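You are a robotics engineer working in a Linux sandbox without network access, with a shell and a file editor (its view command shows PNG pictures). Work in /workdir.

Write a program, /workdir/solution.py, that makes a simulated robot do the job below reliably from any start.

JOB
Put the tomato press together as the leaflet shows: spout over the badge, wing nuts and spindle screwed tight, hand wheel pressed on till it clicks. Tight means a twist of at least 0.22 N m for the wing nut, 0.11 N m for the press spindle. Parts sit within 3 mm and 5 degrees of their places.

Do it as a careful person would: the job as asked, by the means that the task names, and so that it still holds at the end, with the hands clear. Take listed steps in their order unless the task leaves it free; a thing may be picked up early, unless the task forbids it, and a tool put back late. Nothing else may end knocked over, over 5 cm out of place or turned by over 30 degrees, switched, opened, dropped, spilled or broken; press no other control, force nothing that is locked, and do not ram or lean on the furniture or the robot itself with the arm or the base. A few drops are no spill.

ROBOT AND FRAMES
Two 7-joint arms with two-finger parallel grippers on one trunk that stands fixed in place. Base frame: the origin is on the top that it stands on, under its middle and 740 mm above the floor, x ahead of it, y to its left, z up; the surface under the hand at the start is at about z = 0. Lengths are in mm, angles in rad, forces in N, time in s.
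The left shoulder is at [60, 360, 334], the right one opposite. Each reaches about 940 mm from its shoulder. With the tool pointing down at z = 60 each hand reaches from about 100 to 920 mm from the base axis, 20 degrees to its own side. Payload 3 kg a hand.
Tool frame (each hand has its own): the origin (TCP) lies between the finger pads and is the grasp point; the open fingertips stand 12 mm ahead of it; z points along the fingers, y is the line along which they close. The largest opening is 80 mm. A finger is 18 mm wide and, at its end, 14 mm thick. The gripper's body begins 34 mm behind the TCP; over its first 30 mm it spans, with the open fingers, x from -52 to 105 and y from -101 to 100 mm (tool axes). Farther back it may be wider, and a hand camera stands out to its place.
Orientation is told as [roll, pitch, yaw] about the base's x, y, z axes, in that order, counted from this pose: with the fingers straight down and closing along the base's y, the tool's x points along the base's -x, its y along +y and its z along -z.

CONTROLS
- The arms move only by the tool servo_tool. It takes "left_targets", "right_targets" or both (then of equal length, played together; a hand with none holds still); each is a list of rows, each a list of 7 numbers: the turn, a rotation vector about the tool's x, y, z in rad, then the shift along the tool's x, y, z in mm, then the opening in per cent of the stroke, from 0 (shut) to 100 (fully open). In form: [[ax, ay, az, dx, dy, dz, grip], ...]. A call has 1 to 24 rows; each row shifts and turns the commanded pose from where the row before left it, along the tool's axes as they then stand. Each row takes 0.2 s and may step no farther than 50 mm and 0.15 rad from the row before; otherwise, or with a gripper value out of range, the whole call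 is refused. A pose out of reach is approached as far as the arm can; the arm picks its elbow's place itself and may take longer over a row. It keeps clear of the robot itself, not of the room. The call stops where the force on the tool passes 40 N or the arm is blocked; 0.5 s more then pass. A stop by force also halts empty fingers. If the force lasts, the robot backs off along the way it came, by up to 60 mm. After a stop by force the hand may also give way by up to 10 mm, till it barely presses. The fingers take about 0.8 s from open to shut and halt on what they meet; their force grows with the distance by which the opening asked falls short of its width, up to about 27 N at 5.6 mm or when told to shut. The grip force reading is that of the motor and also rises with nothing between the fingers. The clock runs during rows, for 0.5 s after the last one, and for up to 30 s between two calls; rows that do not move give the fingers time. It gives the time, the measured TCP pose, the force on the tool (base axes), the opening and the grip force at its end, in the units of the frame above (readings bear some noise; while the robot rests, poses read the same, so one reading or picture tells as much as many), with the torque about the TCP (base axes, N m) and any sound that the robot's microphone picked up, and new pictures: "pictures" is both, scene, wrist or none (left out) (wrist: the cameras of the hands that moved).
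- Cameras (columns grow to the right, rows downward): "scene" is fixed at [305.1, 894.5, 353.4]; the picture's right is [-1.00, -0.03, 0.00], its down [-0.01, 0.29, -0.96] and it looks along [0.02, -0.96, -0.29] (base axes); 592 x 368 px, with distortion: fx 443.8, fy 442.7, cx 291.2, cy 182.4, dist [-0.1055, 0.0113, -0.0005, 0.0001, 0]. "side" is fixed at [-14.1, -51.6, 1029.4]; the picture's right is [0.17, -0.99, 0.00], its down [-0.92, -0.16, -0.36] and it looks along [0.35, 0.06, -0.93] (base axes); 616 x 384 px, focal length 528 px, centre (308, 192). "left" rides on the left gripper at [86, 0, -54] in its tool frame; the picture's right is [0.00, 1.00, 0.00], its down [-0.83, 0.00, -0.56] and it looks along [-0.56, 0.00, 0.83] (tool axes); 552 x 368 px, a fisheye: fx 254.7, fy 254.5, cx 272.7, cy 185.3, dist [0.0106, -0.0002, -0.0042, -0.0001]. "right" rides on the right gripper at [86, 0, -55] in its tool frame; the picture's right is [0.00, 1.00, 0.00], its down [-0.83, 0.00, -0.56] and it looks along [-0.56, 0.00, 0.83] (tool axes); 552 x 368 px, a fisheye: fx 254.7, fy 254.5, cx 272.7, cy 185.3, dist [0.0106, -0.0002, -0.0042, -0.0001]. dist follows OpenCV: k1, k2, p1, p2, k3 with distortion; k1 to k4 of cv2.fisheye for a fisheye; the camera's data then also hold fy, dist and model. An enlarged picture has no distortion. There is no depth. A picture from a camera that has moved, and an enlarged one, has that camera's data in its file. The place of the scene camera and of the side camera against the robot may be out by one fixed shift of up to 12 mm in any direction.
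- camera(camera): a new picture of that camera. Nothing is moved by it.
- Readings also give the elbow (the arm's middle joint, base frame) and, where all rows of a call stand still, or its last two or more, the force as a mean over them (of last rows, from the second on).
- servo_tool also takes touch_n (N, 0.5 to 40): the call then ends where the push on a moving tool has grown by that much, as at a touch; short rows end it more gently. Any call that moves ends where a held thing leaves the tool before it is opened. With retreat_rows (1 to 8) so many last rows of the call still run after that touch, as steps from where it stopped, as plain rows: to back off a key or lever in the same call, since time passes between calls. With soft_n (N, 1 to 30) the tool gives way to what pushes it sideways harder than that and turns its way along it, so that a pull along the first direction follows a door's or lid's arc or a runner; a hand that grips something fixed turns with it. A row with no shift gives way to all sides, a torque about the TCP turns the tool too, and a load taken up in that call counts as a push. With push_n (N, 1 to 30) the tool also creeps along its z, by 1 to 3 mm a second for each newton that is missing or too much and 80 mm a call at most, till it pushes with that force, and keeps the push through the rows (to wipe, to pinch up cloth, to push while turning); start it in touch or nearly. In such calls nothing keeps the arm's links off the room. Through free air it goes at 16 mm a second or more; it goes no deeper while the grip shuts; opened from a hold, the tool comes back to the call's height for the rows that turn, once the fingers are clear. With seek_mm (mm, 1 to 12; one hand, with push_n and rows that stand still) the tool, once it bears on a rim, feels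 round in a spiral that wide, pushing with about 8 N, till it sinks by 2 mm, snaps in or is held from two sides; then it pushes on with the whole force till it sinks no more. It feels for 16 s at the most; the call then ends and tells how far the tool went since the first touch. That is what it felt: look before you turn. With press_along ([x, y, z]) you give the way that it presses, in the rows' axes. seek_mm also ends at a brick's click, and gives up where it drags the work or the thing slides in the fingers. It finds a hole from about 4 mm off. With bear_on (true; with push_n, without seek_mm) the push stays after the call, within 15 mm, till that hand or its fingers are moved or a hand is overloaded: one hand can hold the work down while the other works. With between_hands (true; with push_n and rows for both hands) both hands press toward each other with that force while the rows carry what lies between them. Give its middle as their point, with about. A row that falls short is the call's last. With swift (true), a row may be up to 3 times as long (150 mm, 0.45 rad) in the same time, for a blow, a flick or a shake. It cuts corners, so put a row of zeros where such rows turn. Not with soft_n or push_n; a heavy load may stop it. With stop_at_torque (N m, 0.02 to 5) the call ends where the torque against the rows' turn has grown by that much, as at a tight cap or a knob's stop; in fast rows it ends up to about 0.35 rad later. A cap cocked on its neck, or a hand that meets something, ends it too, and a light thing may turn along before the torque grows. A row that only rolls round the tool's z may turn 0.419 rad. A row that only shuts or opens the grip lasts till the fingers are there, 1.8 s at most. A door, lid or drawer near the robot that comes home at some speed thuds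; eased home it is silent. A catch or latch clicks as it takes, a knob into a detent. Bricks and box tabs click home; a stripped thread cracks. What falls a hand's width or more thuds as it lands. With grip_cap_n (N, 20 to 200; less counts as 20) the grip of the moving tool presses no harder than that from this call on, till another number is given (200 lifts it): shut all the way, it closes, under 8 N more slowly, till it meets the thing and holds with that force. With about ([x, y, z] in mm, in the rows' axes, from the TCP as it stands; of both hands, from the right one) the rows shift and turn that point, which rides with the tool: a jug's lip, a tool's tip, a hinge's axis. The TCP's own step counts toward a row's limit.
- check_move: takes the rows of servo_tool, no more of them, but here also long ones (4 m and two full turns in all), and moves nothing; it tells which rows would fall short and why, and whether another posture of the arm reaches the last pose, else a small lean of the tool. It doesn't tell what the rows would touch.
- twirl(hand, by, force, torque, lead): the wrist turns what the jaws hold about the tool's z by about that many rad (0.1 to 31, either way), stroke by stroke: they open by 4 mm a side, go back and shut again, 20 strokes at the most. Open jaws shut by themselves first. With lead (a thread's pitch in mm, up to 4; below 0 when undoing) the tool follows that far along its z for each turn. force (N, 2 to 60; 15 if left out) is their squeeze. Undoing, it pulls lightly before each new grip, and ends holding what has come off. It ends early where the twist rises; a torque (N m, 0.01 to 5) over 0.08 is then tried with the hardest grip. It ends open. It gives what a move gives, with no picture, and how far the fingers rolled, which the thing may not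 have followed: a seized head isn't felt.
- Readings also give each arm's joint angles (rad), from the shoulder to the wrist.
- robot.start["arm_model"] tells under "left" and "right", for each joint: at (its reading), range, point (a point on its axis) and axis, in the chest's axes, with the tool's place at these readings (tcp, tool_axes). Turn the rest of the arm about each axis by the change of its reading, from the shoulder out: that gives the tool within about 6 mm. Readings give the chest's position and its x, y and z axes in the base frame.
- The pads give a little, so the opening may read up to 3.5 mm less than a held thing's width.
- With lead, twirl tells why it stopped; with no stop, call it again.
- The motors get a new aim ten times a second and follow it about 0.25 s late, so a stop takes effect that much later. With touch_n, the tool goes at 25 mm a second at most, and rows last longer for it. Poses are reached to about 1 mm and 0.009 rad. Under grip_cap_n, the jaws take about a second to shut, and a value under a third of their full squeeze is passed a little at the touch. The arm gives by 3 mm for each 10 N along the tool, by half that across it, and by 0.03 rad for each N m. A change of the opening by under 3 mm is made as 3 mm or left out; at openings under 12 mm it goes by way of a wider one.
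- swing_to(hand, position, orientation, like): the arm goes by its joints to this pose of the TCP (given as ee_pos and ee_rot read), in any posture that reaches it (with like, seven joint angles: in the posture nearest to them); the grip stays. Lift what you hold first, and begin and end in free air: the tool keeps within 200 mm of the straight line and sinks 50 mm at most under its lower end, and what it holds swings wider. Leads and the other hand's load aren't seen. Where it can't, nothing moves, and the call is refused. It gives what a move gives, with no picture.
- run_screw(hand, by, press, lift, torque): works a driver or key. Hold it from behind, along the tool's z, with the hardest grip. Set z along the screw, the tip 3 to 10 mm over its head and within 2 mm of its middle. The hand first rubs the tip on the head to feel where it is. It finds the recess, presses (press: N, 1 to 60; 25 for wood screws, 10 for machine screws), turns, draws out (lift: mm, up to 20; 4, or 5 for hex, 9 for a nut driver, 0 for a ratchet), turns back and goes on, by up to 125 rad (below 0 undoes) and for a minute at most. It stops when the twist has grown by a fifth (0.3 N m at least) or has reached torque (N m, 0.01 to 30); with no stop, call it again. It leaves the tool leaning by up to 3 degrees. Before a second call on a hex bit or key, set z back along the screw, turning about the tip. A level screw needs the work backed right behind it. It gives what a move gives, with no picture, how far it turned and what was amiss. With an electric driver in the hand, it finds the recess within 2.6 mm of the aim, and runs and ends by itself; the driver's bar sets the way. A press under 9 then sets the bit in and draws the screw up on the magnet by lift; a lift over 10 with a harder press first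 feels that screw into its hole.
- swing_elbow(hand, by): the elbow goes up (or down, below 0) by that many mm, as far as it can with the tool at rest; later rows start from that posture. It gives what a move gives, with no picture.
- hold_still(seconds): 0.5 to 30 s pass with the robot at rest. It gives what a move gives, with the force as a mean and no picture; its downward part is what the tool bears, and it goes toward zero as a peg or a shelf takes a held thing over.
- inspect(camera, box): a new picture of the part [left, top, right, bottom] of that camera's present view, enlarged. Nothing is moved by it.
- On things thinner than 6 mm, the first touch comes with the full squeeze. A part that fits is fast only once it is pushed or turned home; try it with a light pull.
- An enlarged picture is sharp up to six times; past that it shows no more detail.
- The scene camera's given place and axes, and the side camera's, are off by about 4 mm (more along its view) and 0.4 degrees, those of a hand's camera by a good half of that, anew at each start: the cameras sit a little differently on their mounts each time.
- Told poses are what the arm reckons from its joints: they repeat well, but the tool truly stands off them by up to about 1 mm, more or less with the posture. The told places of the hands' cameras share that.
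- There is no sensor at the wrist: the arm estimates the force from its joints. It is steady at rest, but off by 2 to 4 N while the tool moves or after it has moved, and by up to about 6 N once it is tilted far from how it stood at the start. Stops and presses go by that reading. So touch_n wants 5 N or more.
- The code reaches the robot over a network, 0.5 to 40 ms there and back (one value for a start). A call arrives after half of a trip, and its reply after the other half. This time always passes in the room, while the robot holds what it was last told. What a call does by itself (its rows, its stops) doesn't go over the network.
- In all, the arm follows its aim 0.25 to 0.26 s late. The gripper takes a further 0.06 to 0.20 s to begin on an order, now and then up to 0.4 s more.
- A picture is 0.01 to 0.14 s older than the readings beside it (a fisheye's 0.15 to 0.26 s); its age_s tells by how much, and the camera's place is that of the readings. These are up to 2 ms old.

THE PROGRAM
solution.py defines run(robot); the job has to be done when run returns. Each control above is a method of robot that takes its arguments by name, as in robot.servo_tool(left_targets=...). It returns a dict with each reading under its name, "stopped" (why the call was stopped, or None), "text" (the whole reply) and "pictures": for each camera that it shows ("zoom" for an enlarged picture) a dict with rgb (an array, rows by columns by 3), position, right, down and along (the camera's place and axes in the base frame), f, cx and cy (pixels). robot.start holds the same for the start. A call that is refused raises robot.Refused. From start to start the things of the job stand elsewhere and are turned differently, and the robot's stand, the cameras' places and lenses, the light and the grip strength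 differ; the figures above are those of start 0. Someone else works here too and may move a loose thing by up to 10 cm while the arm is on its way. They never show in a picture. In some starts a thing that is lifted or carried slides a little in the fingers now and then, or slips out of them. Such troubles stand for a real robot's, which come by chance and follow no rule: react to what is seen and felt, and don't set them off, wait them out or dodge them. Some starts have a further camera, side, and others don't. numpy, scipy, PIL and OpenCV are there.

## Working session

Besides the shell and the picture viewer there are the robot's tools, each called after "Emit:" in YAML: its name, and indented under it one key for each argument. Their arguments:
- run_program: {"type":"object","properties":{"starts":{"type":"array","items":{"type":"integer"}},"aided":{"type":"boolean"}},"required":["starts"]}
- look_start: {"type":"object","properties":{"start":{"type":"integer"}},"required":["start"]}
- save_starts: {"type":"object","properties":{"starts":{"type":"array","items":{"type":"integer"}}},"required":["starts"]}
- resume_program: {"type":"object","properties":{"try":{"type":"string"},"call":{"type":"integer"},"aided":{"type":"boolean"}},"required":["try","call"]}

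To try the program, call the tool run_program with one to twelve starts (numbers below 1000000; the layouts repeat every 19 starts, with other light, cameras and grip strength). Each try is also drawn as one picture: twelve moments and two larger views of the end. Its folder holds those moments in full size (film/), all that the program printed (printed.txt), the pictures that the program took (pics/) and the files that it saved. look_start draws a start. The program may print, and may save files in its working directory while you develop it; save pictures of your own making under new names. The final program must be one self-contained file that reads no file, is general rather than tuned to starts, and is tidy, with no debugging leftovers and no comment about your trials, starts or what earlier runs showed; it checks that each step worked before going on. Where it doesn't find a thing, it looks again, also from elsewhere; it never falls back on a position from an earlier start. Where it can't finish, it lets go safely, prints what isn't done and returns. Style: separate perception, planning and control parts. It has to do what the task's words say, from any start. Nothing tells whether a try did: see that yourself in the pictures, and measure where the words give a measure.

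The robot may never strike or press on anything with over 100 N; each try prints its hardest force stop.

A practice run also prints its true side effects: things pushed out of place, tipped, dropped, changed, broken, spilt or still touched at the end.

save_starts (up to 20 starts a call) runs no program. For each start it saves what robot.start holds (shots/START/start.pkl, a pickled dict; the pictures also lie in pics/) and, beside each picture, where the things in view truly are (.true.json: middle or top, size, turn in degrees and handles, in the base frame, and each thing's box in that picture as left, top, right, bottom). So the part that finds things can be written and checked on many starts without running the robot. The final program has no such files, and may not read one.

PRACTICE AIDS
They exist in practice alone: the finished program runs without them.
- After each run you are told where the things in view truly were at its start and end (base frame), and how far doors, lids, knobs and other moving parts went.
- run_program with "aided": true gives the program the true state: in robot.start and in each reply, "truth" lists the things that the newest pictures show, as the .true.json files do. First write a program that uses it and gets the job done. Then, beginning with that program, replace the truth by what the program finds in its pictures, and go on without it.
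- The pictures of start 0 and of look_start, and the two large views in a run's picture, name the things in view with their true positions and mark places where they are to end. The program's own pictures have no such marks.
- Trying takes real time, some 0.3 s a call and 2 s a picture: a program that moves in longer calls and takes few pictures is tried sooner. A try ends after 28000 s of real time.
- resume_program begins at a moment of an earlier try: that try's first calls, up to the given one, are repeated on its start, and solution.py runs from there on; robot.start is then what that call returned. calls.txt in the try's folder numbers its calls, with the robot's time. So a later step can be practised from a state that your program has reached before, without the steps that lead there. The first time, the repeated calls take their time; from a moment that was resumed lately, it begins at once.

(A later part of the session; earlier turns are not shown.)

```bash
cd /workdir; cat src/e_zgrasps.py
```

```text
# ======================================================================================
# Planning II: grips, and the moves that bring a part to its place
# ======================================================================================

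PAD_MIDDLE = 3.4


class Grasp(NamedTuple):
    pose: np.ndarray     # of the tool, in the part's frame
    width: float
    cost: float = 0.0

    @property
    def straight(self):
        """Whether the hand is in line with the part."""
        return self.pose[2, 2] < -0.997 and np.linalg.norm(self.pose[:2, 3]) < 4.0


def pinches(point, width, leans, spins=(0.0,), depths=(PAD_MIDDLE, 6.0, 8.0), cost=0.0):
    """Grips across a point of a part. The depth is how far ahead of the TCP that point lies."""
    return [Grasp(shift(*point) @ rot_z(spin) @ rot_y(lean) @ TOOL_DOWN @ shift(z=-depth), width,
                  cost + 0.6 * abs(lean) + 0.25 * (depth - depths[0]))
            for lean in np.radians(leans) for spin in spins for depth in depths]


SLIGHT_LEANS = (0, -15, 15, -30, 30, 45)
ALL_LEANS = (0, *[sign * lean for lean in (15, 30, 40, 50, 62, 75, 90, 110, 130) for sign in (1, -1)])
QUARTER = math.pi / 2
GRASPS = {
    "basin": pinches((0, 0, 9), 10, (0, -15, 15), np.radians(range(30, 151, 20)), (8.5,))
    + pinches((0, 0, 9), 10, (0,), np.radians(range(-180, 1, 30)), (8.5,), cost=2.5),
    "disc": pinches((0, 0, 18), 23.6, SLIGHT_LEANS),
    "drum": pinches((0, 46.6, 57), 3.0, (0, -15, 15, 30), (0.0, math.pi), (PAD_MIDDLE,)),
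    "plate": pinches((0, 0, 46), 23.6, SLIGHT_LEANS + (-45, 60, -60, 75, 90), depths=(PAD_MIDDLE,)),
    "button": pinches((0, 0, 8), 24, ALL_LEANS, depths=(6.0, 8.0)),
    "sleeve": pinches((0, 0, 104), 20, (0,), depths=(PAD_MIDDLE,))
    + pinches((0, 0, 97), 20, ALL_LEANS[1:15], depths=(PAD_MIDDLE, 6.0), cost=0.5),
    "crossbar": pinches((0, 0, 9), 32, SLIGHT_LEANS[:5], depths=(5.0, 7.0))
    + pinches((28, 0, 9), 32, SLIGHT_LEANS[:5], (0.0, math.pi), (5.0, 7.0), cost=2.0)
    + pinches((0, 0, 21), 27.8, (0,), (QUARTER,), (9.9,), cost=4.0),
    "washer": pinches((0, 0, 1.5), 22, (0, -15, 15), depths=(8.0, 9.5, 11.3)),
    "nut": pinches((0, 0, 15), 41.5, ALL_LEANS + (150, -150, 180), (QUARTER,), (PAD_MIDDLE, 6.0, 8.0, 9.2))
    + [Grasp(shift(z=7) @ rot_x(QUARTER) @ g.pose, 14.5, g.cost)
       for g in pinches((0, 0, 0), 14.5, (0,), (0.0, math.pi), (6.0,), cost=3.0)],
    "spindle": pinches((0, 0, 46), 23.6, ALL_LEANS)
    + pinches((0, 0, 22), 12.5, (-90, 90), depths=(PAD_MIDDLE,), cost=3.0),
    "wheel": pinches((0, 0, 20), 56, SLIGHT_LEANS + (-45,), depths=(PAD_MIDDLE, 6.0)),
}
# With the fingers on both sides of its hub, a wing nut is turned by its wings as with a spanner.
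WING_FORK = pinches((0, 0, 12.6), 18.5, (0,), depths=(PAD_MIDDLE,))
FORK_LAG = 0.65    # how far the wings then trail behind the hand


def pad_contacts(points, spots):
    """Where the pads meet a part's points (tool axes) if the TCP is at each of the spots (x, z):
    the y of both pads, how far inside its pad the worse contact lies, and how skew the two contacts are."""
    x, z = points[:, 0] - spots[:, :1], points[:, 2] - spots[:, 1:]
    inside = np.minimum(8.8 - np.abs(x), np.minimum(11.2 - z, z + 5.3))
    swept, recess = (np.abs(x) < 10.5) & (z < 13), np.maximum(0, -0.5 * (z + 6))
    ends, margins, spans = [], [], []
    for side in (-1, 1):
        reach = np.where(swept, side * points[:, 1] - recess, -1e3)
        touching = reach > reach.max(1, keepdims=True) - 0.3
        ends.append(side * reach.max(1))
        margins.append(np.where(touching & swept, inside, -9).max(1))
        spans.append([[np.where(touching, sign * v, -1e3).max(1) for v in (x, z)] for sign in (-1, 1)])
    apart = np.maximum(0, -np.minimum(np.add(spans[0][0], spans[1][1]), np.add(spans[0][1], spans[1][0])))
    return *ends, np.minimum(*margins), np.hypot(*apart) / np.maximum(ends[1] - ends[0], 1.0)


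def closing_frames(body, swerves):
    """Frames whose y axes are the lines worth closing along: the part's own axes, and those made level."""
    frames = []
    for (x, y, z), swerve in itertools.product(body.pose[:3, :3].T, swerves):
        if abs(z) < 0.6:
            across = shift(*body.middle[:2]) @ rot_z(math.atan2(y, x) - QUARTER + swerve)
            frames += [across @ rot_x(roll) for roll in spaced(0.0, math.asin(z), 0.12)[:3] if roll == 0 or abs(roll) > 0.04]
    return frames


def improvised_grasps(body, heights, swerves, pitches):
    """Grips on a part as it happens to lie, for which the fingertips have room."""
    reach, grasps = body.shape.reach, []
    points = body.surface(1.2 if reach < 30 else 2.5).astype(np.float32)
    tips = finger_points(0.02, 3.0)
    tips = tips[tips[:, 2] > FINGER_TIP - 1]
    for ground, pitch in itertools.product(closing_frames(body, swerves), np.radians(pitches)):
        frame, across = ground @ rot_y(pitch) @ TOOL_DOWN, min(reach / 2, 40.0)
        levels = apply(inverse(ground), points)[:, 2]
        levels = spaced(max(levels.min() + 9, levels.max() - 22), max(levels.max() + 6, levels.min() + 18), 0.7)
        spots = apply(inverse(frame) @ ground, [(u + 5 * math.sin(pitch), 0, level)
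                                                for u in np.linspace(-across, across, 11) for level in levels])
        local = apply(inverse(frame), points).astype(np.float32)
        first, second, margin, skew = pad_contacts(local, spots[:, ::2].astype(np.float32))
        spots[:, 1], widths = (first + second) / 2, second - first
        off_middle = np.linalg.norm((apply(frame, spots + (0, 0, PAD_MIDDLE)) - body.middle)[:, :2], axis=1)
        costs = 1.0 + 0.6 * abs(pitch) + 0.9 * np.maximum(0, 4.5 - margin) + 6 * skew + 0.06 * off_middle
        valid = np.flatnonzero((margin > 1.0) & (skew < 0.3) & (widths > 2.5) & (widths < FULL_GAP - 8))
        for play in (-0.5, 3.5):
            spread = np.sign(tips[:, 1:2]) * (0, 1, 0) * (widths[valid, None, None] / 2 + play)
            ends = apply(frame, spots[valid, None] + tips + spread)
            valid = valid[(ends[..., 2] > heights.height(ends, 1.5) + 0.8).all(1)]
        kept = []
        for k in valid[np.argsort(costs[valid])]:
            if len(kept) < 2 and all(np.linalg.norm(spots[k] - spots[other]) > 3 for other in kept):
                kept.append(k)
        grasps += [Grasp(inverse(body.pose) @ frame @ shift(*spots[k]) @ rot_z(spin), widths[k], costs[k])
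                   for k in kept for spin in (0, math.pi)]
    return grasps


class Place(NamedTuple):
    """Somewhere for a part to be: all the poses that will do."""

    poses: list
    entry: float = 0.0
    drop: float = 0.0
    support: Body = None
    straight: bool = False     # whether the hand must be in line with the part
    cost: float = 0.0


class Hold(NamedTuple):
    """A hand on a part."""

    part: np.ndarray
    grasp: Grasp
    opening: float
    rise: float
    cost: float
    joints: np.ndarray = None
    hover: np.ndarray = None

    @property
    def tool(self):
        return moved(self.part @ self.grasp.pose, self.rise * UP)


class Move(NamedTuple):
    side: str
    pick: Hold
    put: Hold
    place: Place

    @property
    def cost(self):
        return self.pick.cost + self.put.cost + self.pick.grasp.cost + self.place.cost


def hand_points(gap, load=None, grasp=None):
    """Points on the hand, and on a shape that it holds, in the tool's frame."""
    points = [HAND.surface(12.0), finger_points(gap, 8.0)]
    if load is not None:
        points.append(apply(inverse(grasp), load.surface(9.0)))
    return np.concatenate(points)


def clears_part(shape, hold):
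    """Whether the open hand can come straight down to its hold without touching the part."""
    points = np.concatenate([finger_points(hold.opening, 3.0), PALM])
    lifted = apply(hold.grasp.pose, points) + np.array([-1.2, 2, 5, 9, 14, 22, 34])[:, None, None] * hold.part[2, :3]
    return not shape.contains(lifted, -1.5).any()


class MovePlanner:
    """Finds the first of the moves that take one part to its goal."""

    def __init__(self, body, spaces, grasps=None):
        self.body, self.spaces, self.grasps = body, spaces, grasps or GRASPS[body.kind]
        self.start = self._place_at(body.pose)
        self._fitting, self._reached = {}, {}

    def improvise(self, thorough=False):
        """Also consider the grips that suit the part only as it lies now."""
        options = ((0.0, -0.27, 0.27), range(-56, 57, 8)) if thorough else ((0.0,), range(-45, 46, 15))
        self.grasps = self.grasps + improvised_grasps(self.body, self.spaces["left"].heights, *options)

    def start_in_hand(self, side, grasp):
        """Plan from the part being held already."""
        self.start, self.grasps = Place([]), self.grasps + [grasp]
        hold, key = Hold(self.body.pose, grasp, grasp.width, 0.0, 0.0), (id(self.start), len(self.grasps) - 1)
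        self._fitting[key] = self.start, [hold]
        self._reached.update({(s, *key): hold if s == side else None for s in SIDES})

    def _fitting_holds(self, place, index):
        """The holds with one grasp for which the hand has room."""
        key = id(place), index
        if key not in self._fitting:
            grasp, space, holds = self.grasps[index], self.spaces["left"], {}
            tools = np.reshape(place.poses, (-1, 4, 4)) @ grasp.pose
            for rise, play in itertools.product(sorted({0.0, place.drop / 2, place.drop}), (6.0, 3.5)):
                opening = min(max(grasp.width + 2 * play, 13.0), FULL_GAP)
                todo = np.array([k for k, tool in enumerate(tools) if k not in holds and tool[2, 2] < 0.2], int)
                poses = shift(z=rise) @ tools[todo]
                fits = space.hand_free(poses, opening, 1.5)
                fits[fits] = space.fingers_free(poses[fits], grasp.width - 1, 0.0)
                roomy = space.hand_free(poses[fits], opening, 4.5)
                for k, easy in zip(todo[fits], roomy):
                    cost = 0.2 * rise + 0.2 * (6 - play) + (0.0 if easy else 1.0) + 0.5 * (1 + tools[k, 2, 2])
                    cost += 4.0 * abs(tools[k, 2, 1])
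                    holds[k] = Hold(place.poses[k], grasp, opening, rise, cost)
            self._fitting[key] = place, sorted(holds.values(), key=lambda hold: hold.cost)
        return self._fitting[key][1]

    def _best_hold(self, side, place, index):
        key = side, id(place), index
        if key not in self._reached:
            space, holds = self.spaces[side], self._fitting_holds(place, index)
            joints, strain = space.best_postures([hold.tool for hold in holds], wrist_room=place.straight)
            ranked = [hold._replace(joints=q, cost=hold.cost + s) for hold, q, s in zip(holds, joints, strain) if s < np.inf]
            ranked.sort(key=lambda hold: hold.cost)
            checked = (self._with_hover(space, hold, place) for hold in ranked[:8])
            self._reached[key] = next((hold for hold in checked if hold), None)
        return self._reached[key]

    def _with_hover(self, space, hold, place):
        for opening in (hold.opening, hold.opening + 10):
            hold = hold._replace(opening=min(opening, FULL_GAP))
            if clears_part(self.body.shape, hold) and space.hand_free([hold.tool], hold.opening, 1.5)[0]:
                points = hand_points(hold.opening, self.body.shape, hold.grasp.pose)
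                hover = space.rise_clear(hold.joints, points, max(place.entry + 20, 45))
                return None if hover is None else hold._replace(hover=hover)
        return None

    def carry(self, start, end):
        """The cheapest single move between two places, or None."""
        bounds = []
        for index, grasp in enumerate(self.grasps):
            if (grasp.straight or not end.straight) and self._fitting_holds(start, index) \
                    and self._fitting_holds(end, index):
                least = sum(self._fitting_holds(place, index)[0].cost for place in (start, end))
                bounds.append((least + grasp.cost + end.cost, index))
        best = None
        for bound, index in sorted(bounds):
            if best and best.cost < bound + 1.5:
                break
            for side in self.spaces:
                pick = self._best_hold(side, start, index)
                put = pick and self._best_hold(side, end, index)
                if put and (not best or Move(side, pick, put, end).cost < best.cost):
                    best = Move(side, pick, put, end)
        return best

    def _place_at(self, pose):
        return Place(look_alikes(self.body.kind, pose))

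    def _by_way_of(self, start, stands, goal):
        best = None
        for stand in stands:
            if best and best.cost < stand.cost + 6:
                break
            move = self.carry(start, stand)
            if move and (not best or move.cost < best.cost) and self.carry(self._place_at(move.put.part), goal):
                best = move
        return best

    def first_move(self, goal, stands, spots):
        """Straight to the goal; else to a stand where the part is gripped anew; else to an open spot."""
        move = self.carry(self.start, goal) or self._by_way_of(self.start, stands(), goal)
        for spot in [] if move else spots():
            move = self.carry(self.start, spot)
            there = move and self._place_at(move.put.part)
            if move and (self.carry(there, goal) or self._by_way_of(there, stands(), goal)):
                return move
            move = None
        return move

    def any_move(self, places):
        return next(filter(None, (self.carry(self.start, place) for place in places)), None)

    def hold_from_above(self):
        """The side, and its hold, with which to turn or press the part where it is; or None."""
        place = Place(look_alikes(self.body.kind, self.body.upright_pose), straight=True)
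        index = next(k for k, grasp in enumerate(self.grasps) if grasp.straight)
        holds = [(side, self._best_hold(side, place, index)) for side in self.spaces]
        return min((found for found in holds if found[1]), key=lambda found: found[1].cost, default=None)


def plan_move(body, goal, scene, spaces, holder=None):
    """The next move for a part, or None. holder: the side and the grasp, if it is held already."""
    planner, heights = MovePlanner(body, spaces), spaces["left"].heights
    stands = functools.lru_cache(None)(lambda: stands_for(body, scene, heights))
    spots = functools.lru_cache(None)(lambda: spots_for(body, scene, heights))
    if holder:
        planner.start_in_hand(*holder)
    elif tilt_of(body.pose) > 0.05:
        planner.improvise()
    move = planner.first_move(goal, stands, spots)
    if not move and not holder:
        planner.improvise(thorough=True)
        move = planner.first_move(goal, stands, spots)
    return move or planner.any_move(spots() if holder else [])


def all_yaws(pose):
    return [shift(*pose[:3, 3]) @ rot_z(a) @ placed(pose, (0, 0, 0)) for a in circle_of(24)]


def seat_of(fit, scene):
    return upright(scene.part(fit.mate).pose) @ shift(*fit.seat)


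def goal_of(fit, scene):
    """Where a part is to be brought; screwing or pressing it home comes after that."""
    pose = moved(seat_of(fit, scene), fit.stand_off * UP)
    inward = (scene.part("base").pose - pose)[:3, 3] * (1, 1, 0)
    pose = moved(pose, unit(inward) * min(fit.play, np.linalg.norm(inward)))
    poses = look_alikes(fit.kind, pose) if fit.kind in ("basin", "crossbar") else all_yaws(shift(*pose[:3, 3]))
    return Place(poses, fit.entry - fit.stand_off, fit.drop, scene.part(fit.mate), fit.kind in ("spindle", "wheel"))


def height_over_seat(body, fit, scene):
    """How far a part is above its seat, if it is in line with it and turned the right way; else infinity.
    A part that is driven home is loose at first, and cannot be out of line once it has gone in."""
    offset = inverse(seat_of(fit, scene)) @ body.upright_pose
    height = offset[2, 3]
    aside, tilt = (2.6, 0.075) if not fit.stand_off else (3.5, 0.15) if height > fit.stand_off - 2 else (5.0, 0.25)
    turned = fit.kind == "basin" and abs(yaw_of(offset)) > 0.07
    if turned or np.linalg.norm(offset[:2, 3]) > aside or tilt_of(body.pose) > tilt or height < -3.0:
        return math.inf
    return height


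def ground_points(scene, near):
    """Points on the boards and on the table between them: the nearest first, but those under a shoulder late."""
    across = [board.pose[1, 3] for board in scene.boards] or [0.0]
    points = grid_over([(170, min(across) - 90), (530, max(across) + 90)], 45.0)
    cramped = np.maximum(0, 270 - np.linalg.norm(np.abs(points[:, :2]) - SHOULDER, axis=1))
    points = points[np.argsort(np.linalg.norm(points - near, axis=1) + 3 * cramped)]
    return points + scene.ground(points + BOARD_TOP * UP)[:, None] * UP


def has_room(shape, pose, scene, heights, margin):
    """Whether a part at this pose has level, empty ground under and around it."""
    points = apply(pose, shape.surface(9.0))
    level = points[:, 2].min()
    return heights.height(points, margin).max() < level + 2 and \
        scene.ground(points * (1, 1, 0) + BOARD_TOP * UP, 8.0).min() > level - 3


def spread_out(places, apart):
    """Those of the (point, anything) pairs that are not close to an earlier one."""
    kept = []
    for point, value in places:
        if all(np.linalg.norm(point - other) > apart for other in kept):
            kept.append(point)
            yield point, value


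def stands_for(body, scene, heights):
    """Where a part may be stood upright, to be gripped anew from above."""
    if body.kind in ("spindle", "sleeve"):
        tubes = [board for board in scene.boards if (body.kind, board.kind) == ("spindle", "peg board")]
        return [Place(all_yaws(shift(*apply(board.pose @ TUBE, (0, 0, 10)))), 32.0, 6.0, board) for board in tubes]
    options = ((point, [pose for pose in all_yaws(shift(*point)) if has_room(body.shape, pose, scene, heights, 14.0)])
               for point in ground_points(scene, body.middle))
    stands = []
    for point, poses in spread_out((option for option in options if option[1]), 80.0):
        groups = [[pose] for pose in poses[::2]] if body.kind == "basin" else [poses]
        stands += [Place(group, cost=3.0 + np.linalg.norm(point - body.middle) / 300) for group in groups]
    return stands


def spots_for(body, scene, heights):
    """Where a part may be laid down as it lies now, but with room around it."""
    def poses_at(point):
        for yaw in circle_of(4):
            pose = rot_z(yaw - yaw_of(body.pose @ rot_y(-QUARTER))) @ body.pose
            pose = moved(pose, point - apply(pose, body.shape.middle))
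            pose = moved(pose, (point[2] - apply(pose, body.shape.surface(3.0))[:, 2].min()) * UP)
            if has_room(body.shape, pose, scene, heights, 27.0):
                yield pose

    options = ((point, list(poses_at(point))) for point in ground_points(scene, (360, 0.7 * body.middle[1], 0)))
    spread = spread_out((option for option in options if option[1]), 80.0)
    return [Place([pose], drop=6.0) for _, poses in itertools.islice(spread, 7) for pose in poses]
```

```bash
cd /workdir; cat src/f_control.py src/h_task.py
```

```text
# ======================================================================================
# Control I: one arm's motions, grip and camera
# ======================================================================================

TOUCH, BUMP = 7.0, 15.0    # forces (N) that end a careful move, and a move through what should be air


class Trouble(Exception):
    """A step that did not go as planned."""


class Arm:
    """Drives one arm and keeps track of its state and of what it holds."""

    ROW_SHIFT, ROW_TURN, ROW_ROLL, ROWS = 40.0, 0.14, 0.4, 24
    FIELD = np.array([[-180.0, -170.0], [180.0, 165.0]])    # the useful part of the fisheye picture

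    def __init__(self, robot, side):
        self.robot, self.side = robot, side
        self.model = Kinematics(side, robot.start)
        self.load = None
        self.read(robot.start)
        self.take(None, np.eye(4))
        self.opening = self.gap
        self.lens = robot.start["pictures"][side]
        self.told_mount = placed(CAMERA_MOUNT, apply(inverse(self.pose), self.lens["position"]))
        self.mount_error, self.wood = np.eye(4), np.zeros(2)

    def read(self, reply):
        def value(name):
            return np.array(reply[f"{self.side}_{name}"], float)

        self.reply = reply
        self.pose = pose_from_reading(value("ee_pos"), value("ee_rot"))
        self.joints, self.gap = value("joint angles"), float(value("finger_gap"))
        self.force, self.torque = value("ft_force"), value("torque")
        if self.load and self.gap < self.load_width / 4:
            lost, self.load = self.load, None
            raise Trouble(f"the {lost.kind} slipped out of the fingers")

    def points(self):
        return hand_points(self.gap, self.load and self.load.shape, inverse(self.grip))

    def blockers(self, tool):
        held = [(self.load.shape, tool @ self.grip)] if self.load else []
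        return [(FINGER, tool @ frame) for frame in finger_frames(self.gap)] + held

    def rows(self, rows, **options):
        """Play rows of (turn, shift) in the tool's axes. Returns why they were stopped, or None."""
        grip = float(np.clip(self.opening / FULL_GAP * 100, 0, 100))
        for first in range(0, len(rows), self.ROWS):
            targets = [[*map(float, row), grip] for row in rows[first:first + self.ROWS]]
            self.read(self.robot.servo_tool(**{self.side + "_targets": targets}, pictures="none", **options))
            if self.reply["stopped"]:
                return self.reply["stopped"]
        return None

    def move(self, *way, step=ROW_SHIFT, **options):
        """Straight moves of the tool from pose to pose. Returns why they were stopped, or None."""
        rows = []
        for start, goal in zip((self.pose, *way), way):
            change = inverse(start) @ goal
            spin = rotation_vector(change)
            count = int(max(np.linalg.norm(change[:3, 3]) / step, np.linalg.norm(spin) / self.ROW_TURN)) + 1
            rows += [[*spin / count, *turn(-spin * k / count)[:3, :3] @ change[:3, 3] / count] for k in range(count)]
        return self.rows(rows, **options)

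    def go(self, *way, **options):
        """The same through free air, where nothing should stop the tool."""
        stop = self.move(*way, **options)
        if stop or distance_between(self.pose, way[-1]) > 8:
            raise Trouble(f"the {self.side} hand did not get where it was sent ({stop or 'out of reach'})")

    def settle(self, goal, point=(0.0, 0.0, 0.0), tolerance=0.35, lean=0.012):
        """Go to a pose, and correct until the given point of the tool is where that pose has it."""
        self.go(goal, step=25.0)
        for _ in range(5):
            miss, leaning = apply(goal, point) - apply(self.pose, point), angle_between(self.pose, goal) > lean
            if np.linalg.norm(miss[:2]) < tolerance and abs(miss[2]) < 1.0 and not leaning:
                break
            self.go(goal if leaning else moved(self.pose, 0.7 * miss))
        note("settle", _, miss, angle_between(self.pose, goal))

    def lower(self, distance, step, **options):
        """Straight down, or up, in rows of at most one step. Returns why that was stopped, or None."""
        count = int(abs(distance) / step) + 1
        return self.rows([[0, 0, 0, *(-distance / count * self.pose[2, :3])]] * count, **options)

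    def feel_down(self, height, step, force=TOUCH):
        """Down to a height, going on after a touch as long as the tool gets deeper. Returns whether it got there."""
        for attempt in range(4):
            before = self.pose[2, 3]
            if before < height + 0.5 or not self.lower(before - height, 1.0 if attempt else step, touch_n=force):
                return True
            note("touch", self.pose[2, 3] - height, self.force)
            if before - self.pose[2, 3] < 1.5 or self.pose[2, 3] < height + 4 and step <= 1.0:
                break
        return False

    def hop(self, joints):
        """Go to a nearby posture. Returns False if the robot refuses."""
        pose = self.model.tool(joints)
        try:
            self.read(self.robot.swing_to(hand=self.side, position=pose[:3, 3].tolist(),
                                          orientation=angles_of(pose).tolist(), like=joints.tolist()))
        except self.robot.Refused:
            note("refused", self.side, self.joints, joints)
            return False
        if np.abs((self.joints - joints)[[1, 3, 5]]).max() > 0.05: note("swing off", self.side, joints, self.joints - joints, self.pose[:3, 3] - pose[:3, 3])    # DEV
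        if self.reply["stopped"]:
            raise Trouble(f"the {self.side} arm was stopped: {self.reply['stopped']}")
        return True

    def swing(self, joints):
        """Go to a posture along the straight line in joint space, in short hops.
        Returns the posture to which the robot refused to go, or None."""
        hops = int((np.abs(joints - self.joints) / [0.7, 0.7, 0.9, 0.7, 1.2, 1.2, 2.9]).max()) + 1
        waypoints, refusals = list(np.linspace(self.joints, joints, hops + 1)[1:]), 0
        while waypoints:
            if self.hop(waypoints[0]):
                waypoints.pop(0)
            elif refusals < 4 and np.abs(waypoints[0] - self.joints).max() > 0.4:
                refusals += 1
                waypoints.insert(0, (self.joints + waypoints[0]) / 2)
            else:
                return waypoints[0]
        return None

    def set_opening(self, opening, **options):
        self.opening = opening
        self.rows([[0.0] * 6], **options)

    def shut_gently(self, width):
        """Close the fingers on something of about this width, without knocking it."""
        steps = [*spaced(self.gap, max(width - 4, 0.0), 3.5)[1:], 0.0] if width > 12 else [0.0]
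        self.opening = 0.0
        targets = [[0.0] * 6 + [float(gap / FULL_GAP * 100)] for gap in steps]
        self.read(self.robot.servo_tool(**{self.side + "_targets": targets}, pictures="none"))

    def twirl(self, angle, pitch):
        """Spin what is between the fingers down its thread. Returns how far they rolled, and whether it stopped."""
        self.load = None
        self.read(self.robot.twirl(hand=self.side, by=angle, force=15, lead=pitch, torque=0.3))
        self.opening = self.gap
        note("twirl", self.pose[:3, 3], self.gap, {k: v for k, v in self.reply.items() if k in ("fingers rolled", "strokes", "stopped")})
        return self.reply["fingers rolled"], bool(self.reply["stopped"])

    def twist(self):
        """The torque with which things resist a roll of the tool."""
        return -self.torque @ self.pose[:3, 2]

    def take(self, body, grip):
        """Note that the fingers hold this body, at this pose in the tool's frame."""
        self.load, self.load_width, self.last_down = body, self.gap, -self.pose[2, :3]
        self.grip = self.first_grip = grip

    def rest(self, seconds=0.5):
        self.read(self.robot.hold_still(seconds=seconds))

    def offsets_of(self, tool, points):
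        """Where points show in the hand camera's fisheye picture, from its centre."""
        local = apply(inverse(tool @ self.told_mount), points)
        angles = np.arctan2(np.hypot(local[..., 0], local[..., 1]), local[..., 2])
        return self.lens["f"] * angles[..., None] * unit(local[..., :2])

    def share_seen(self, tool, points, others):
        """The share of the points that the camera would show with the hand at this pose."""
        offsets, eye = self.offsets_of(tool, points), (tool @ self.told_mount)[:3, 3]
        seen = ((offsets > self.FIELD[0] + 10) & (offsets < self.FIELD[1] - 10)).all(1)
        for blocker in self.blockers(tool) + others:
            seen[seen] = ~hidden_by(*blocker, points[seen], eye)
        return seen.mean()

    def photo(self, points, margin):
        """An enlarged picture of the points and a margin around them. The arm should be at rest."""
        points = (np.reshape(points, (-1, 1, 3)) + margin * np.r_[np.eye(3), -np.eye(3)]).reshape(-1, 3)
        offsets = np.clip(self.offsets_of(self.pose, points), *self.FIELD)
        half = np.minimum(max(np.ptp(offsets, axis=0).max() / 2, 46), np.ptp(self.FIELD, axis=0) / 2)
        middle = np.clip((offsets.min(0) + offsets.max(0)) / 2, self.FIELD[0] + half, self.FIELD[1] - half)
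        return self.zoom(middle - half, middle + half)

    def zoom(self, low, high):
        """An enlarged picture of a part of the fisheye's, given by its corners' offsets from the centre."""
        frame = [int(v) for v in np.r_[low, high] + [self.lens["cx"], self.lens["cy"]] * 2]
        picture = self.robot.inspect(camera=self.side, box=frame)["pictures"]["zoom"]
        view = View(np.asarray(picture["rgb"]), camera_pose(picture) @ self.mount_error, picture["f"],
                    (picture["cx"] - 0.5, picture["cy"] - 0.5), self.blockers(self.pose))
        view.wood = self.wood
        return view

    def calibrate(self):
        """Find how the camera really sits on the hand, from pictures of the finger pads."""
        self.mount_error, shots = np.eye(4), []
        for gap in (24.0, 76.0):
            self.set_opening(gap)
            self.rest()
            for side in (-1, 1):
                view = self.photo(apply(self.pose, (0, side * (gap / 2 + 5), 2)), 21.0)
                view.pose = self.told_mount
                shots.append((view, pad_edges(self.gap, side)))
        error, support = true_mount(shots)
        note("mount", self.side, error[:3, 3], support)
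        if support > 0.6:
            self.mount_error = error
        return support > 0.6


# ======================================================================================
# The job, step by step
# ======================================================================================

class Assembler:
    """Carries out the leaflet's steps, and goes on from whatever it finds when one goes wrong."""

    ACTIONS_PER_STEP, TROUBLES_PER_STEP = 30, 9
    SEATED = 2.0    # a part that is seen within this height of its seat counts as seated

    def __init__(self, robot):
        self.scene = Scene()
        self.rig = Rig(robot, self.scene)
        self.observer = Observer(self.rig)
        self.handler = Handler(self.rig, self.observer)
        self.fastener = Fastener()

    def prepare(self):
        for arm in self.rig.arms.values():
            arm.move(placed(arm.pose, [430, max(arm.pose[1, 3], -350), 370]))
            for _ in range(3):
                if arm.calibrate():
                    break
                arm.move(moved(arm.pose, (-40, 0, 0)))
        self.observer.survey([fit.kind for fit in LEAFLET_STEPS])
        if not self.scene.built:
            raise Trouble("the base of the press is nowhere to be seen")

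    def carry_out(self, fit):
        troubles, in_doubt = 0, False
        for _ in range(self.ACTIONS_PER_STEP):
            try:
                if in_doubt:
                    self.hands_up()
                    self.observer.survey([fit.kind])
                    in_doubt = False
                done = self.advance(fit)
                if done:
                    return self.scene.build(done)
            except Trouble as trouble:
                troubles, in_doubt = troubles + 1, True
                note("TROUBLE", trouble)
                if troubles == self.TROUBLES_PER_STEP:
                    raise
                print(f"At the {fit.kind}: {trouble}. Looking again.")
        raise Trouble(f"the {fit.kind} does not come to sit as it should")

    def advance(self, fit):
        """Do the next thing that this step needs. Returns the part once it is seen to be in place and fast."""
        holder = self.rig.holder()
        bodies = [holder.load] if holder else [body for body in self.scene.loose if body.kind == fit.kind]
        if not bodies:
            raise Trouble(f"no {fit.kind} is to be seen")
        body = min(bodies, key=lambda body: height_over_seat(body, fit, self.scene))
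        height = math.inf if holder else height_over_seat(body, fit, self.scene)
        if height > fit.stand_off + self.SEATED:
            return self.bring(fit, bodies)
        if fit.stand_off:
            return self.fasten(fit, body, height)
        arm = self.rig.working_arm()
        self.observer.go_above(arm, body)
        return self.check(arm, body, fit)

    def check(self, arm, body, fit):
        """Look at a part. Returns it if it is on its seat."""
        self.observer.examine(arm, body)
        note("CHECK", fit.kind, (inverse(self.scene.part(fit.mate).pose) @ body.pose)[:3, 3] - fit.seat, yaw_of(inverse(self.scene.built[0].pose) @ body.pose), height_over_seat(body, fit, self.scene))
        if height_over_seat(body, fit, self.scene) > self.SEATED:
            return None
        body.pose = placed(body.upright_pose, seat_of(fit, self.scene)[:3, 3]) if fit.stand_off else body.upright_pose
        return body

    def bring(self, fit, bodies):
        """Make one move toward the goal with the handiest of these parts."""
        goal, holder = goal_of(fit, self.scene), self.rig.holder()
        held = holder and (holder.side, Grasp(inverse(holder.grip), holder.gap + 1.0))
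        plans = [(plan_move(body, goal, self.scene, self.rig.working_spaces(body), held), body) for body in bodies]
        plans = [plan for plan in plans if plan[0]]
        if not plans:
            raise Trouble(f"no way was found to take the {fit.kind} to its place")
        move, body = min(plans, key=lambda plan: (plan[0].place is not goal, plan[0].cost))
        note("=====", fit.kind, move.side, "held" if held else body.middle, math.degrees(math.acos(-min(move.pick.grasp.pose[2, 2], 1) * .99999)), move.pick.grasp.width, move.cost, move.place is goal or move.put.part[:3, 3], move.pick.opening, move.put.opening, move.put.rise)
        arm = self.rig.take_turn(move.side)
        if not holder:
            tool = self.handler.approach(arm, body, move.pick)
            if tool is None:
                return None
            self.handler.pick(arm, body, move.pick, tool)
        if not self.handler.put(arm, move.put, move.place):
            return None
        if move.place is goal and goal.straight:
            return self.drive_home(arm, body, fit, move.put, fit.stand_off)
        self.handler.let_go(arm, move.put)
        return None

    def fasten(self, fit, body, height):
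        """Take a part that has been started on its seat from above, and drive it on."""
        by_wings = fit.kind == "nut" and height < self.SEATED
        found = MovePlanner(body, self.rig.working_spaces(body), WING_FORK if by_wings else None).hold_from_above()
        if not found:
            raise Trouble(f"neither hand gets above the {fit.kind}")
        note("===== fasten", fit.kind, height, found[0], found[1].cost, found[1].joints)
        arm, hold = self.rig.take_turn(found[0]), found[1]
        tool = self.handler.approach(arm, body, hold, keep_upright=True)
        if tool is None or abs(height_over_seat(body, fit, self.scene) - height) > self.SEATED:
            return None
        self.handler.reach(arm, body, tool)
        if by_wings:
            arm.set_opening(hold.grasp.width)
        else:
            self.handler.close_on(arm, body, hold.grasp)
        return self.drive_home(arm, body, fit, hold, height)

    def drive_home(self, arm, body, fit, hold, height):
        """Press, spin down or tighten the part in the fingers. Returns it if it is then fast on its seat."""
        fast = False
        if not fit.thread:
            fast = self.fastener.press(arm)
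        elif height < self.SEATED:
            fast = self.fastener.tighten(arm, fit.thread)
        else:
            self.fastener.run_down(arm, fit.thread, height)
        body.pose = placed(upright(arm.pose @ inverse(hold.grasp.pose)), seat_of(fit, self.scene)[:3, 3])
        if hold.grasp is WING_FORK[0]:
            body.pose = body.pose @ rot_z(FORK_LAG)
            arm.rows([[0, 0, -FORK_LAG / 3, 0, 0, 0]] * 3)
        self.handler.let_go(arm, hold._replace(opening=max(hold.opening, arm.opening)))
        seated = self.check(arm, body, fit)
        return seated if fast else None

    def hands_up(self):
        """Open the fingers that hold no part, and lift both hands clear of everything."""
        for arm in self.rig.arms.values():
            if not arm.load and arm.opening < arm.gap - 1:
                arm.set_opening(min(arm.gap + 9, FULL_GAP))
            self.rig.rise(arm, self.rig.spaces(arm))

    def retire(self):
        """Lay down what is still held, and take both hands away."""
        self.hands_up()
        holder = self.rig.holder()
        if holder:
            body, spaces = holder.load, self.rig.working_spaces(holder.load)
            planner = MovePlanner(body, spaces)
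            planner.start_in_hand(holder.side, Grasp(inverse(holder.grip), holder.gap + 1.0))
            move = planner.any_move(spots_for(body, self.scene, spaces["left"].heights))
            if move and self.handler.put(self.rig.take_turn(move.side), move.put, move.place):
                self.handler.let_go(holder, move.put)
        for arm in self.rig.arms.values():
            self.rig.park(arm)


def run(robot):
    robot = Counted(robot)    # DEV
    assembler, steps = Assembler(robot), list(LEAFLET_STEPS)
    try:
        assembler.prepare()
        while steps:
            save_state(steps[0].kind, assembler.rig)    # DEV
            assembler.carry_out(steps[0])
            steps.pop(0)
        print("The press is put together.")
    except (Trouble, robot.Refused) as trouble:
        print(f"Stopped, as {trouble}. Not done: {', '.join(fit.kind for fit in steps)}.")
    try:
        assembler.retire()
    except (Trouble, robot.Refused) as trouble:
        print(f"The hands could not be taken away, as {trouble}.")
```

```bash
cd /workdir; cat src/g_skills.py
```

```text
# ======================================================================================
# Control II: both arms among the things on the table
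# ======================================================================================

TALLEST_LOOSE_THING = 160.0


class Rig:
    """Moves the arms without collisions."""

    def __init__(self, robot, scene):
        self.scene = scene
        self.arms = {side: Arm(robot, side) for side in SIDES}

    def other(self, arm):
        return self.arms["left" if arm.side == "right" else "right"]

    def holder(self):
        """The arm that has a part in its fingers, if any."""
        return next((arm for arm in self.arms.values() if arm.load), None)

    def heights(self, without=()):
        """Until the leaflet has been seen, the far part of the table is kept clear of."""
        heights = HeightMap(self.scene.bodies([*without, *(arm.load for arm in self.arms.values())]))
        heights = heights if self.scene.built else heights.raised(TALLEST_LOOSE_THING, 100.0)
        return heights if self.scene.others else heights.raised(SHAPES["leaflet"].high[2] + 7, 540.0)

    def space(self, arm, heights=None, other_joints=None):
        other = self.other(arm)
        return FreeSpace(heights or self.heights(), self.scene.walls, arm.model, other.model,
                         other.joints if other_joints is None else other_joints)

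    def spaces(self, arm):
        """The arm's free space if loose things might stand anywhere, and as they were last seen."""
        heights = self.heights()
        return self.space(arm, heights.raised(TALLEST_LOOSE_THING, 100.0)), self.space(arm, heights)

    def working_spaces(self, body):
        """Each arm's free space for handling this part, with the other arm parked."""
        heights = self.heights([body])
        return {side: self.space(arm, heights, parking_for(self.other(arm).model, self.scene))
                for side, arm in self.arms.items()}

    def rise(self, arm, spaces):
        """Lift the hand straight up to where it may travel."""
        for _ in range(3):
            for space in spaces:
                top = space.above(arm.joints, arm.points())
                if top is arm.joints:
                    return
                if top is not None:
                    return arm.go(arm.model.tool(top))
            arm.go(moved(arm.pose, 40 * UP), touch_n=BUMP)

    def cross(self, arm, joints, spaces):
        """Swing from one posture over the things to another one."""
        points = arm.points()
        for _ in range(5):
            usable = (s for s in spaces if s.travel_free([arm.joints, joints], points, 7.0, -math.inf).all())
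            path = next(filter(None, (space.path(arm.joints, joints, points) for space in usable)), None)
            if path is None:
                break
            refused = next((r for r in map(arm.swing, path) if r is not None), None)
            if refused is None:
                return
            arm.model.shunned.append(refused)
            if spaces[-1].way_free(arm.joints, [arm.pose, arm.model.tool(refused)], points):
                arm.move(arm.model.tool(refused))
            if not spaces[-1].welcome(joints)[0]:
                if distance_between(arm.pose, arm.model.tool(joints)) < 5:
                    return
                break
        raise Trouble(f"the {arm.side} arm finds no way to where it is needed")

    def travel(self, arm, joints):
        """Take the arm to a posture: up, across, and down with care."""
        spaces = self.spaces(arm)
        self.rise(arm, spaces)
        top = spaces[0].above(joints, arm.points())
        self.cross(arm, joints if top is None else top, spaces)
        if distance_between(arm.pose, arm.model.tool(joints)) > 8:
            arm.go(arm.model.tool(joints), step=10.0, touch_n=BUMP)

    def is_parked(self, arm):
        return np.abs(arm.joints - parking_for(arm.model, self.scene)).max() < 0.2

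    def park(self, arm):
        if not self.is_parked(arm):
            self.travel(arm, parking_for(arm.model, self.scene))

    def working_arm(self):
        return min(self.arms.values(), key=self.is_parked)

    def take_turn(self, side):
        """The arm of that side, with the other one out of its way."""
        self.park(self.other(self.arms[side]))
        return self.arms[side]


# ======================================================================================
# Control III: going to look
# ======================================================================================

class Observer:
    """Takes the pictures that tell where things are, and keeps the scene up to date."""

    # The lines across the table along which each hand looks, at first and when something is missing.
    LANES = [{"left": 290, "right": -220}, {"left": 120, "right": -380}, {"left": 440, "right": -50}]
    TABLE_FRAMES = (((-180, -165), (45, 60)), ((-45, -165), (180, 60)))
    ROOM_FRAMES = (((-180, -170), (180, 70)),)
    STEPS_ASIDE = [(0, 0, 0)] + [(reach * math.cos(a), reach * math.sin(a), lift)
                                 for a in circle_of(12) for reach in (45, 80) for lift in (0, 30, 70)]

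    def __init__(self, rig):
        self.rig, self.scene = rig, rig.scene

    def _look_from(self, arm, eye, aim, frames):
        joints = self.rig.spaces(arm)[0].lookout(eye, aim, arm.joints, arm.points())
        if joints is None:
            return []
        self.rig.travel(arm, joints)
        arm.rest()
        return [arm.zoom(*frame) for frame in frames]

    def _sweep(self, side, y):
        """Pictures of a strip of the table from three places, and one of the room behind it."""
        arm = self.rig.take_turn(side)
        if not arm.load:
            arm.set_opening(FULL_GAP)
        views = [view for eye in ((450, y, 420), (210, y + 110, 420), (210, y - 110, 420))
                 for view in self._look_from(arm, eye, (325, y, 0), self.TABLE_FRAMES)]
        wide = [] if self.scene.others else self._look_from(arm, (230, y - 60, 450), (600, y - 170, 50), self.ROOM_FRAMES)
        if views and not arm.wood.any():
            arm.wood[:] = wood_chroma(views)
        return views, wide

    def survey(self, wanted):
        """Look over the whole table, and from more places until the press and the wanted kinds of part are found."""
        views, wide_views = [], []
        holder = self.rig.holder()
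        for lanes in self.LANES:
            for side in sorted(SIDES, key=lambda s: self.rig.is_parked(self.rig.arms[s])):
                near, wide = self._sweep(side, lanes[side])
                views, wide_views = views + near, wide_views + wide
            if wide_views:
                read_walls(self.scene, views + wide_views)
            press_found = read_table(self.scene, views, wide_views, holder and holder.load)
            note("survey", [(b.kind, b.middle.round()) for b in self.scene.bodies()])
            if press_found and set(wanted) <= {body.kind for body in self.scene.loose}:
                return

    def close_views(self, arm, subjects, margin, others):
        """Pictures of each subject (some points) from two places near the hand's pose, to which it returns."""
        home, space, hand = arm.pose, self.rig.space(arm), arm.points()
        points = np.concatenate([subject[::len(subject) // 40 + 1] for subject in subjects])
        poses = [moved(home, step) for step in self.STEPS_ASIDE]
        ways = [[home, placed(home, [*home[:2, 3], pose[2, 3]]), pose] for pose in poses]
        sights = unit([(pose @ CAMERA_MOUNT)[:3, 3] - points.mean(0) for pose in poses])
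        shares = np.array([arm.share_seen(pose, points, others) for pose in poses])
        merits = shares / (shares.max() + 0.01) + 0.3 * sights[:, 2] - 0.002 * np.array(self.STEPS_ASIDE)[:, 2]
        merits[0] += 0.1
        pairs = merits + merits[:, None] + 1.6 * np.minimum(np.arccos(np.clip(sights @ sights.T, -1, 1)), 0.5)
        free = functools.lru_cache(None)(lambda k: k == 0 or space.way_free(arm.joints, ways[k], hand))
        ranked = (divmod(k, len(poses)) for k in np.argsort(-pairs, axis=None))
        views = []
        for k in sorted(set(next(pair for pair in ranked if free(pair[0]) and free(pair[1]))), reverse=True):
            if k:
                arm.go(*ways[k][1:])
            arm.rest()
            views += [arm.photo(subject, margin) for subject in subjects]
            if k:
                arm.go(*ways[k][1::-1])
        return views

    def locate_press(self, views, others=()):
        """Fit the press as it is built so far to close views. Returns how well they confirm it."""
        shape, pose = self.scene.press_shape(), self.scene.built[0].pose
        found, support = best_fit(shape, pose, views, (1e-4, 1e-4, 0.02, 3, 3, 2), others)
        self.scene.shift_press(found @ inverse(pose))
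        note("press", found[:3, 3], yaw_of(found), "moved", found[:3, 3] - pose[:3, 3], support)
        return support

    def locate_support(self, arm, hold, place):
        """Measure where the thing is onto which the held part is to go."""
        support, shape = place.support, arm.load.shape
        middles = [(x, 0, 0) for x in COLUMNS] if arm.load.kind == "crossbar" else [(0, 0, 0)]
        radius = 5.0 if arm.load.kind in ("crossbar", "sleeve", "washer", "nut", "button") else shape.high[0] + 8
        ring = np.array([(radius * math.cos(a), radius * math.sin(a), place.entry + 1) for a in circle_of(12)])
        others = self.scene.blockers([arm.load, support])
        views = self.close_views(arm, [apply(hold.part, ring + middle) for middle in middles], 22.0, others)
        doubt, widest = (1e-4, 1e-4, 0.01, 3, 3, 2), 3.0
        if support in self.scene.built:
            if self.locate_press(views) < 0.35:
                show(views, self.scene.blockers([arm.load]))
                raise Trouble("the press is not where it was")
            doubt, widest = (1e-4, 1e-4, 0.005, 1, 1, 0.7), 1.5
        others = self.scene.blockers([arm.load, support])
        pose, _ = best_fit(support.shape, support.pose, views, doubt, others, widest=widest)
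        note("support", support.kind, pose[:3, 3], "moved", pose[:3, 3] - support.pose[:3, 3], _)
        show(views, [(support.shape, pose)], others)
        support.pose = pose

    def go_above(self, arm, body):
        """Bring a hand that points sideways to where its camera looks down on a part."""
        if arm.pose[2, 2] > -0.8:
            space, points = self.rig.space(arm), arm.points()
            found = (space.lookout(body.middle + (x, 0, 190), body.middle, arm.joints, points) for x in (50, -50, 110))
            joints = next((joints for joints in found if joints is not None), None)
            if joints is not None:
                self.rig.travel(arm, joints)

    def examine(self, arm, body):
        """Measure a loose part's pose from close by; if it is on the press, the press's too."""
        mark = LOOKS[body.kind].mark or body.shape
        subject = np.concatenate([body.surface(9.0), apply(body.pose, mark.surface(2.0 if mark is not body.shape else 9.0))])
        views = self.close_views(arm, [subject], 14.0, self.scene.blockers())
        if self.scene.built[0].covers(body.middle) and body.middle[2] > BASE_TOP:
            self.locate_press(views, [(body.shape, body.pose)])
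        area = body.middle[:2] + np.array([[-1], [1]]) * (15 + body.shape.reach / 3)
        match = Search(body.kind, views, self.scene, area, without=[body]).close_up(body.pose)
        note("examine", body.kind, match.body.middle, tilt_of(match.body.pose), "moved", match.body.middle - body.middle, match.likeness)
        show(views, [(body.shape, match.body.pose)], self.scene.blockers([body]))
        if match.likeness < PLAUSIBLE + 0.1:
            raise Trouble(f"the {body.kind} is not where it was")
        body.pose = match.body.pose

    def measure_grip(self, arm):
        """Measure how the held part sits in the fingers."""
        body = arm.load
        arm.rest()
        view = arm.photo(apply(arm.pose @ arm.grip, body.shape.surface(9.0)), 8.0)
        view.pose, view.blockers = inverse(arm.pose) @ view.pose, arm.blockers(np.eye(4))[:2]
        grip, support = held_pose(body.shape, arm.first_grip, arm.grip, view, [arm.last_down, -arm.pose[2, :3]])
        note("grip", body.kind, arm.gap, (grip @ inverse(arm.first_grip))[:3, 3], rotation_vector(grip @ inverse(arm.first_grip)), support)
        show([view], [(body.shape, grip)])
        arm.grip, arm.last_down = grip, -arm.pose[2, :3]


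# ======================================================================================
# Control IV: taking and placing parts
# ======================================================================================

class Handler:
    """Picks parts up and sets them down."""

    def __init__(self, rig, observer):
        self.rig, self.scene, self.observer = rig, rig.scene, observer

    def approach(self, arm, body, hold, keep_upright=False):
        """Hover over a part and look at it. Returns the tool's pose for the grip, or None if the part
        lies so differently that the grip has to be planned again."""
        arm.set_opening(hold.opening)
        self.rig.travel(arm, hold.hover)
        self.observer.examine(arm, body)
        if not keep_upright:
            self.scene.set_down(body)
        tool = nearest_alike(body.kind, body.upright_pose if keep_upright else body.pose, hold.part) @ hold.grasp.pose
        miss = (tool - hold.tool)[:3, 3] * [1, 1, 0.7]
        if np.linalg.norm(miss) < 3.5 and angle_between(tool, hold.tool) < 0.1:
            return tool
        note("replan", miss, angle_between(tool, hold.tool))
        return None

    def reach(self, arm, body, tool):
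        """Bring the open fingers down around a part."""
        arm.settle(moved(tool, 22 * UP), tolerance=0.6, lean=0.02)
        stop = arm.lower(arm.pose[2, 3] - tool[2, 3] + 0.2, 2.0, touch_n=TOUCH + 1)
        note("down", bool(stop), arm.pose[:3, 3] - tool[:3, 3], arm.force)
        if arm.pose[2, 3] > tool[2, 3] + 3:
            raise Trouble(f"the fingers met something on their way to the {body.kind}")
        if stop:
            arm.lower(-0.8, 1.0)

    def close_on(self, arm, body, grasp):
        arm.shut_gently(grasp.width)
        note("shut", arm.gap, arm.force)
        if abs(arm.gap + 0.5 - grasp.width) > min(0.5 * grasp.width, 5.0):
            raise Trouble(f"the fingers did not close on the {body.kind} as they should")

    def pick(self, arm, body, hold, tool):
        hover = arm.pose[2, 3]
        self.reach(arm, body, tool)
        self.close_on(arm, body, hold.grasp)
        arm.take(body, moved(inverse(arm.pose) @ tool, (0, -(inverse(arm.pose) @ tool)[1, 3], 0)) @ inverse(hold.grasp.pose))
        arm.lower(-12.0, 4.0)
        arm.go(placed(arm.pose, [*arm.pose[:2, 3], hover]), step=20.0)
        self.observer.measure_grip(arm)

    def insert(self, arm, target, hold, place):
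        """Lower the held part onto its seat by feel. Returns whether it got there."""
        tool = target @ inverse(arm.grip)
        arm.settle(moved(tool, (place.entry + 5) * UP), arm.grip[:3, 3], lean=0.008)
        end = hold.rise if place.drop else -3.0
        for height, step in ((max(place.entry - 5, 4), 1.0), (4 + hold.rise, 4.0), (end, 1.0)):
            if not arm.feel_down(tool[2, 3] + height, step):
                break
        note("inserted", apply(arm.pose, arm.grip[:3, 3]) - target[:3, 3], arm.force, arm.torque)
        return arm.pose[2, 3] < tool[2, 3] + hold.rise + 3.0

    def put(self, arm, hold, place):
        """Take the held part to a place and seat it there, still holding it.
        Returns False if it has shifted in the fingers so far that the move has to be planned again."""
        if has_shifted(arm.grip, hold):
            return False
        self.rig.travel(arm, hold.hover)
        hover, frame = arm.pose, place.support or Body(arm.load.kind, hold.part)
        seat = inverse(frame.pose) @ hold.part
        for _ in range(3):
            if place.support:
                self.observer.locate_support(arm, hold, place)
            self.observer.measure_grip(arm)
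            if has_shifted(arm.grip, hold):
                return False
            hold = hold._replace(part=frame.pose @ seat)
            if self.insert(arm, hold.part, hold, place):
                arm.load.pose = hold.part
                return True
            arm.go(placed(arm.pose, [*arm.pose[:2, 3], hover[2, 3]]), hover, step=10.0)
        raise Trouble(f"the {arm.load.kind} does not go into its place")

    def let_go(self, arm, hold):
        arm.load = None
        arm.set_opening(hold.opening)
        note("open", arm.gap, arm.force)
        arm.lower(-12.0, 4.0)
        arm.go(placed(arm.pose, [*arm.pose[:2, 3], arm.model.tool(hold.hover)[2, 3]]), step=25.0)


def has_shifted(grip, hold):
    """Whether a part sits in the fingers so differently that the hand may lack room."""
    change = grip @ hold.grasp.pose
    return np.linalg.norm(change[:3, 3]) > 2.5 or np.linalg.norm(rotation_vector(change)) > 0.07


class Fastener:
    """Screws or presses a part home. The hand is on it already, in line with it."""

    TWIST_RESERVE = 3.0    # the wrist's torque is only an estimate, and includes the fingers' rubbing

    @staticmethod
    def run_down(arm, thread, height):
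        """Spin a part down its thread until it stops, or should long have done so."""
        start, travel = arm.pose[:3, 3], 0.0
        while travel < height + 2 * thread.pitch:
            rolled, stopped = arm.twirl(3 * math.pi, thread.pitch)
            if stopped or rolled < 0.1:
                return
            travel += thread.pitch * rolled / (2 * math.pi)
            arm.settle(placed(upright(arm.pose, 0.0, -UP), start - min(travel, height) * UP), tolerance=0.7, lean=0.02)

    def tighten(self, arm, thread):
        """One stroke in small steps, until the part resists hard enough. Returns whether it does."""
        arm.rest()
        twists = [arm.twist()]
        for _ in range(64):
            if arm.rows([[0, 0, 0.05, 0, 0, 0]]) or arm.model.slack(arm.joints) < 0.03:
                break
            twists.append(arm.twist())
            if twists[-1] - twists[0] > self.TWIST_RESERVE * thread.tight:
                break
        note("tighten", np.array(twists) - twists[0], arm.gap)
        return twists[-1] - twists[0] > self.TWIST_RESERVE * thread.tight

    @staticmethod
    def push(arm, force):
        """Push straight down, then ease off. Returns whether something was heard to click."""
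        arm.rows([[0.0] * 6] * 15, push_n=force)
        note("push", arm.pose[:3, 3], arm.force, arm.reply.get("heard"))
        clicked = any(sound in str(arm.reply.get("heard")) for sound in ("click", "snap"))
        arm.rows([[0.0] * 6] * 10, push_n=1.0)
        return clicked

    def press(self, arm):
        """Press a part home. Returns whether it clicked, or else holds against a light pull."""
        if self.push(arm, 26.0):
            return True
        holds = bool(arm.lower(-7.0, 0.5, touch_n=TOUCH))
        note("pull", holds, arm.pose[:3, 3], arm.force)
        return self.push(arm, 30.0) or holds
```

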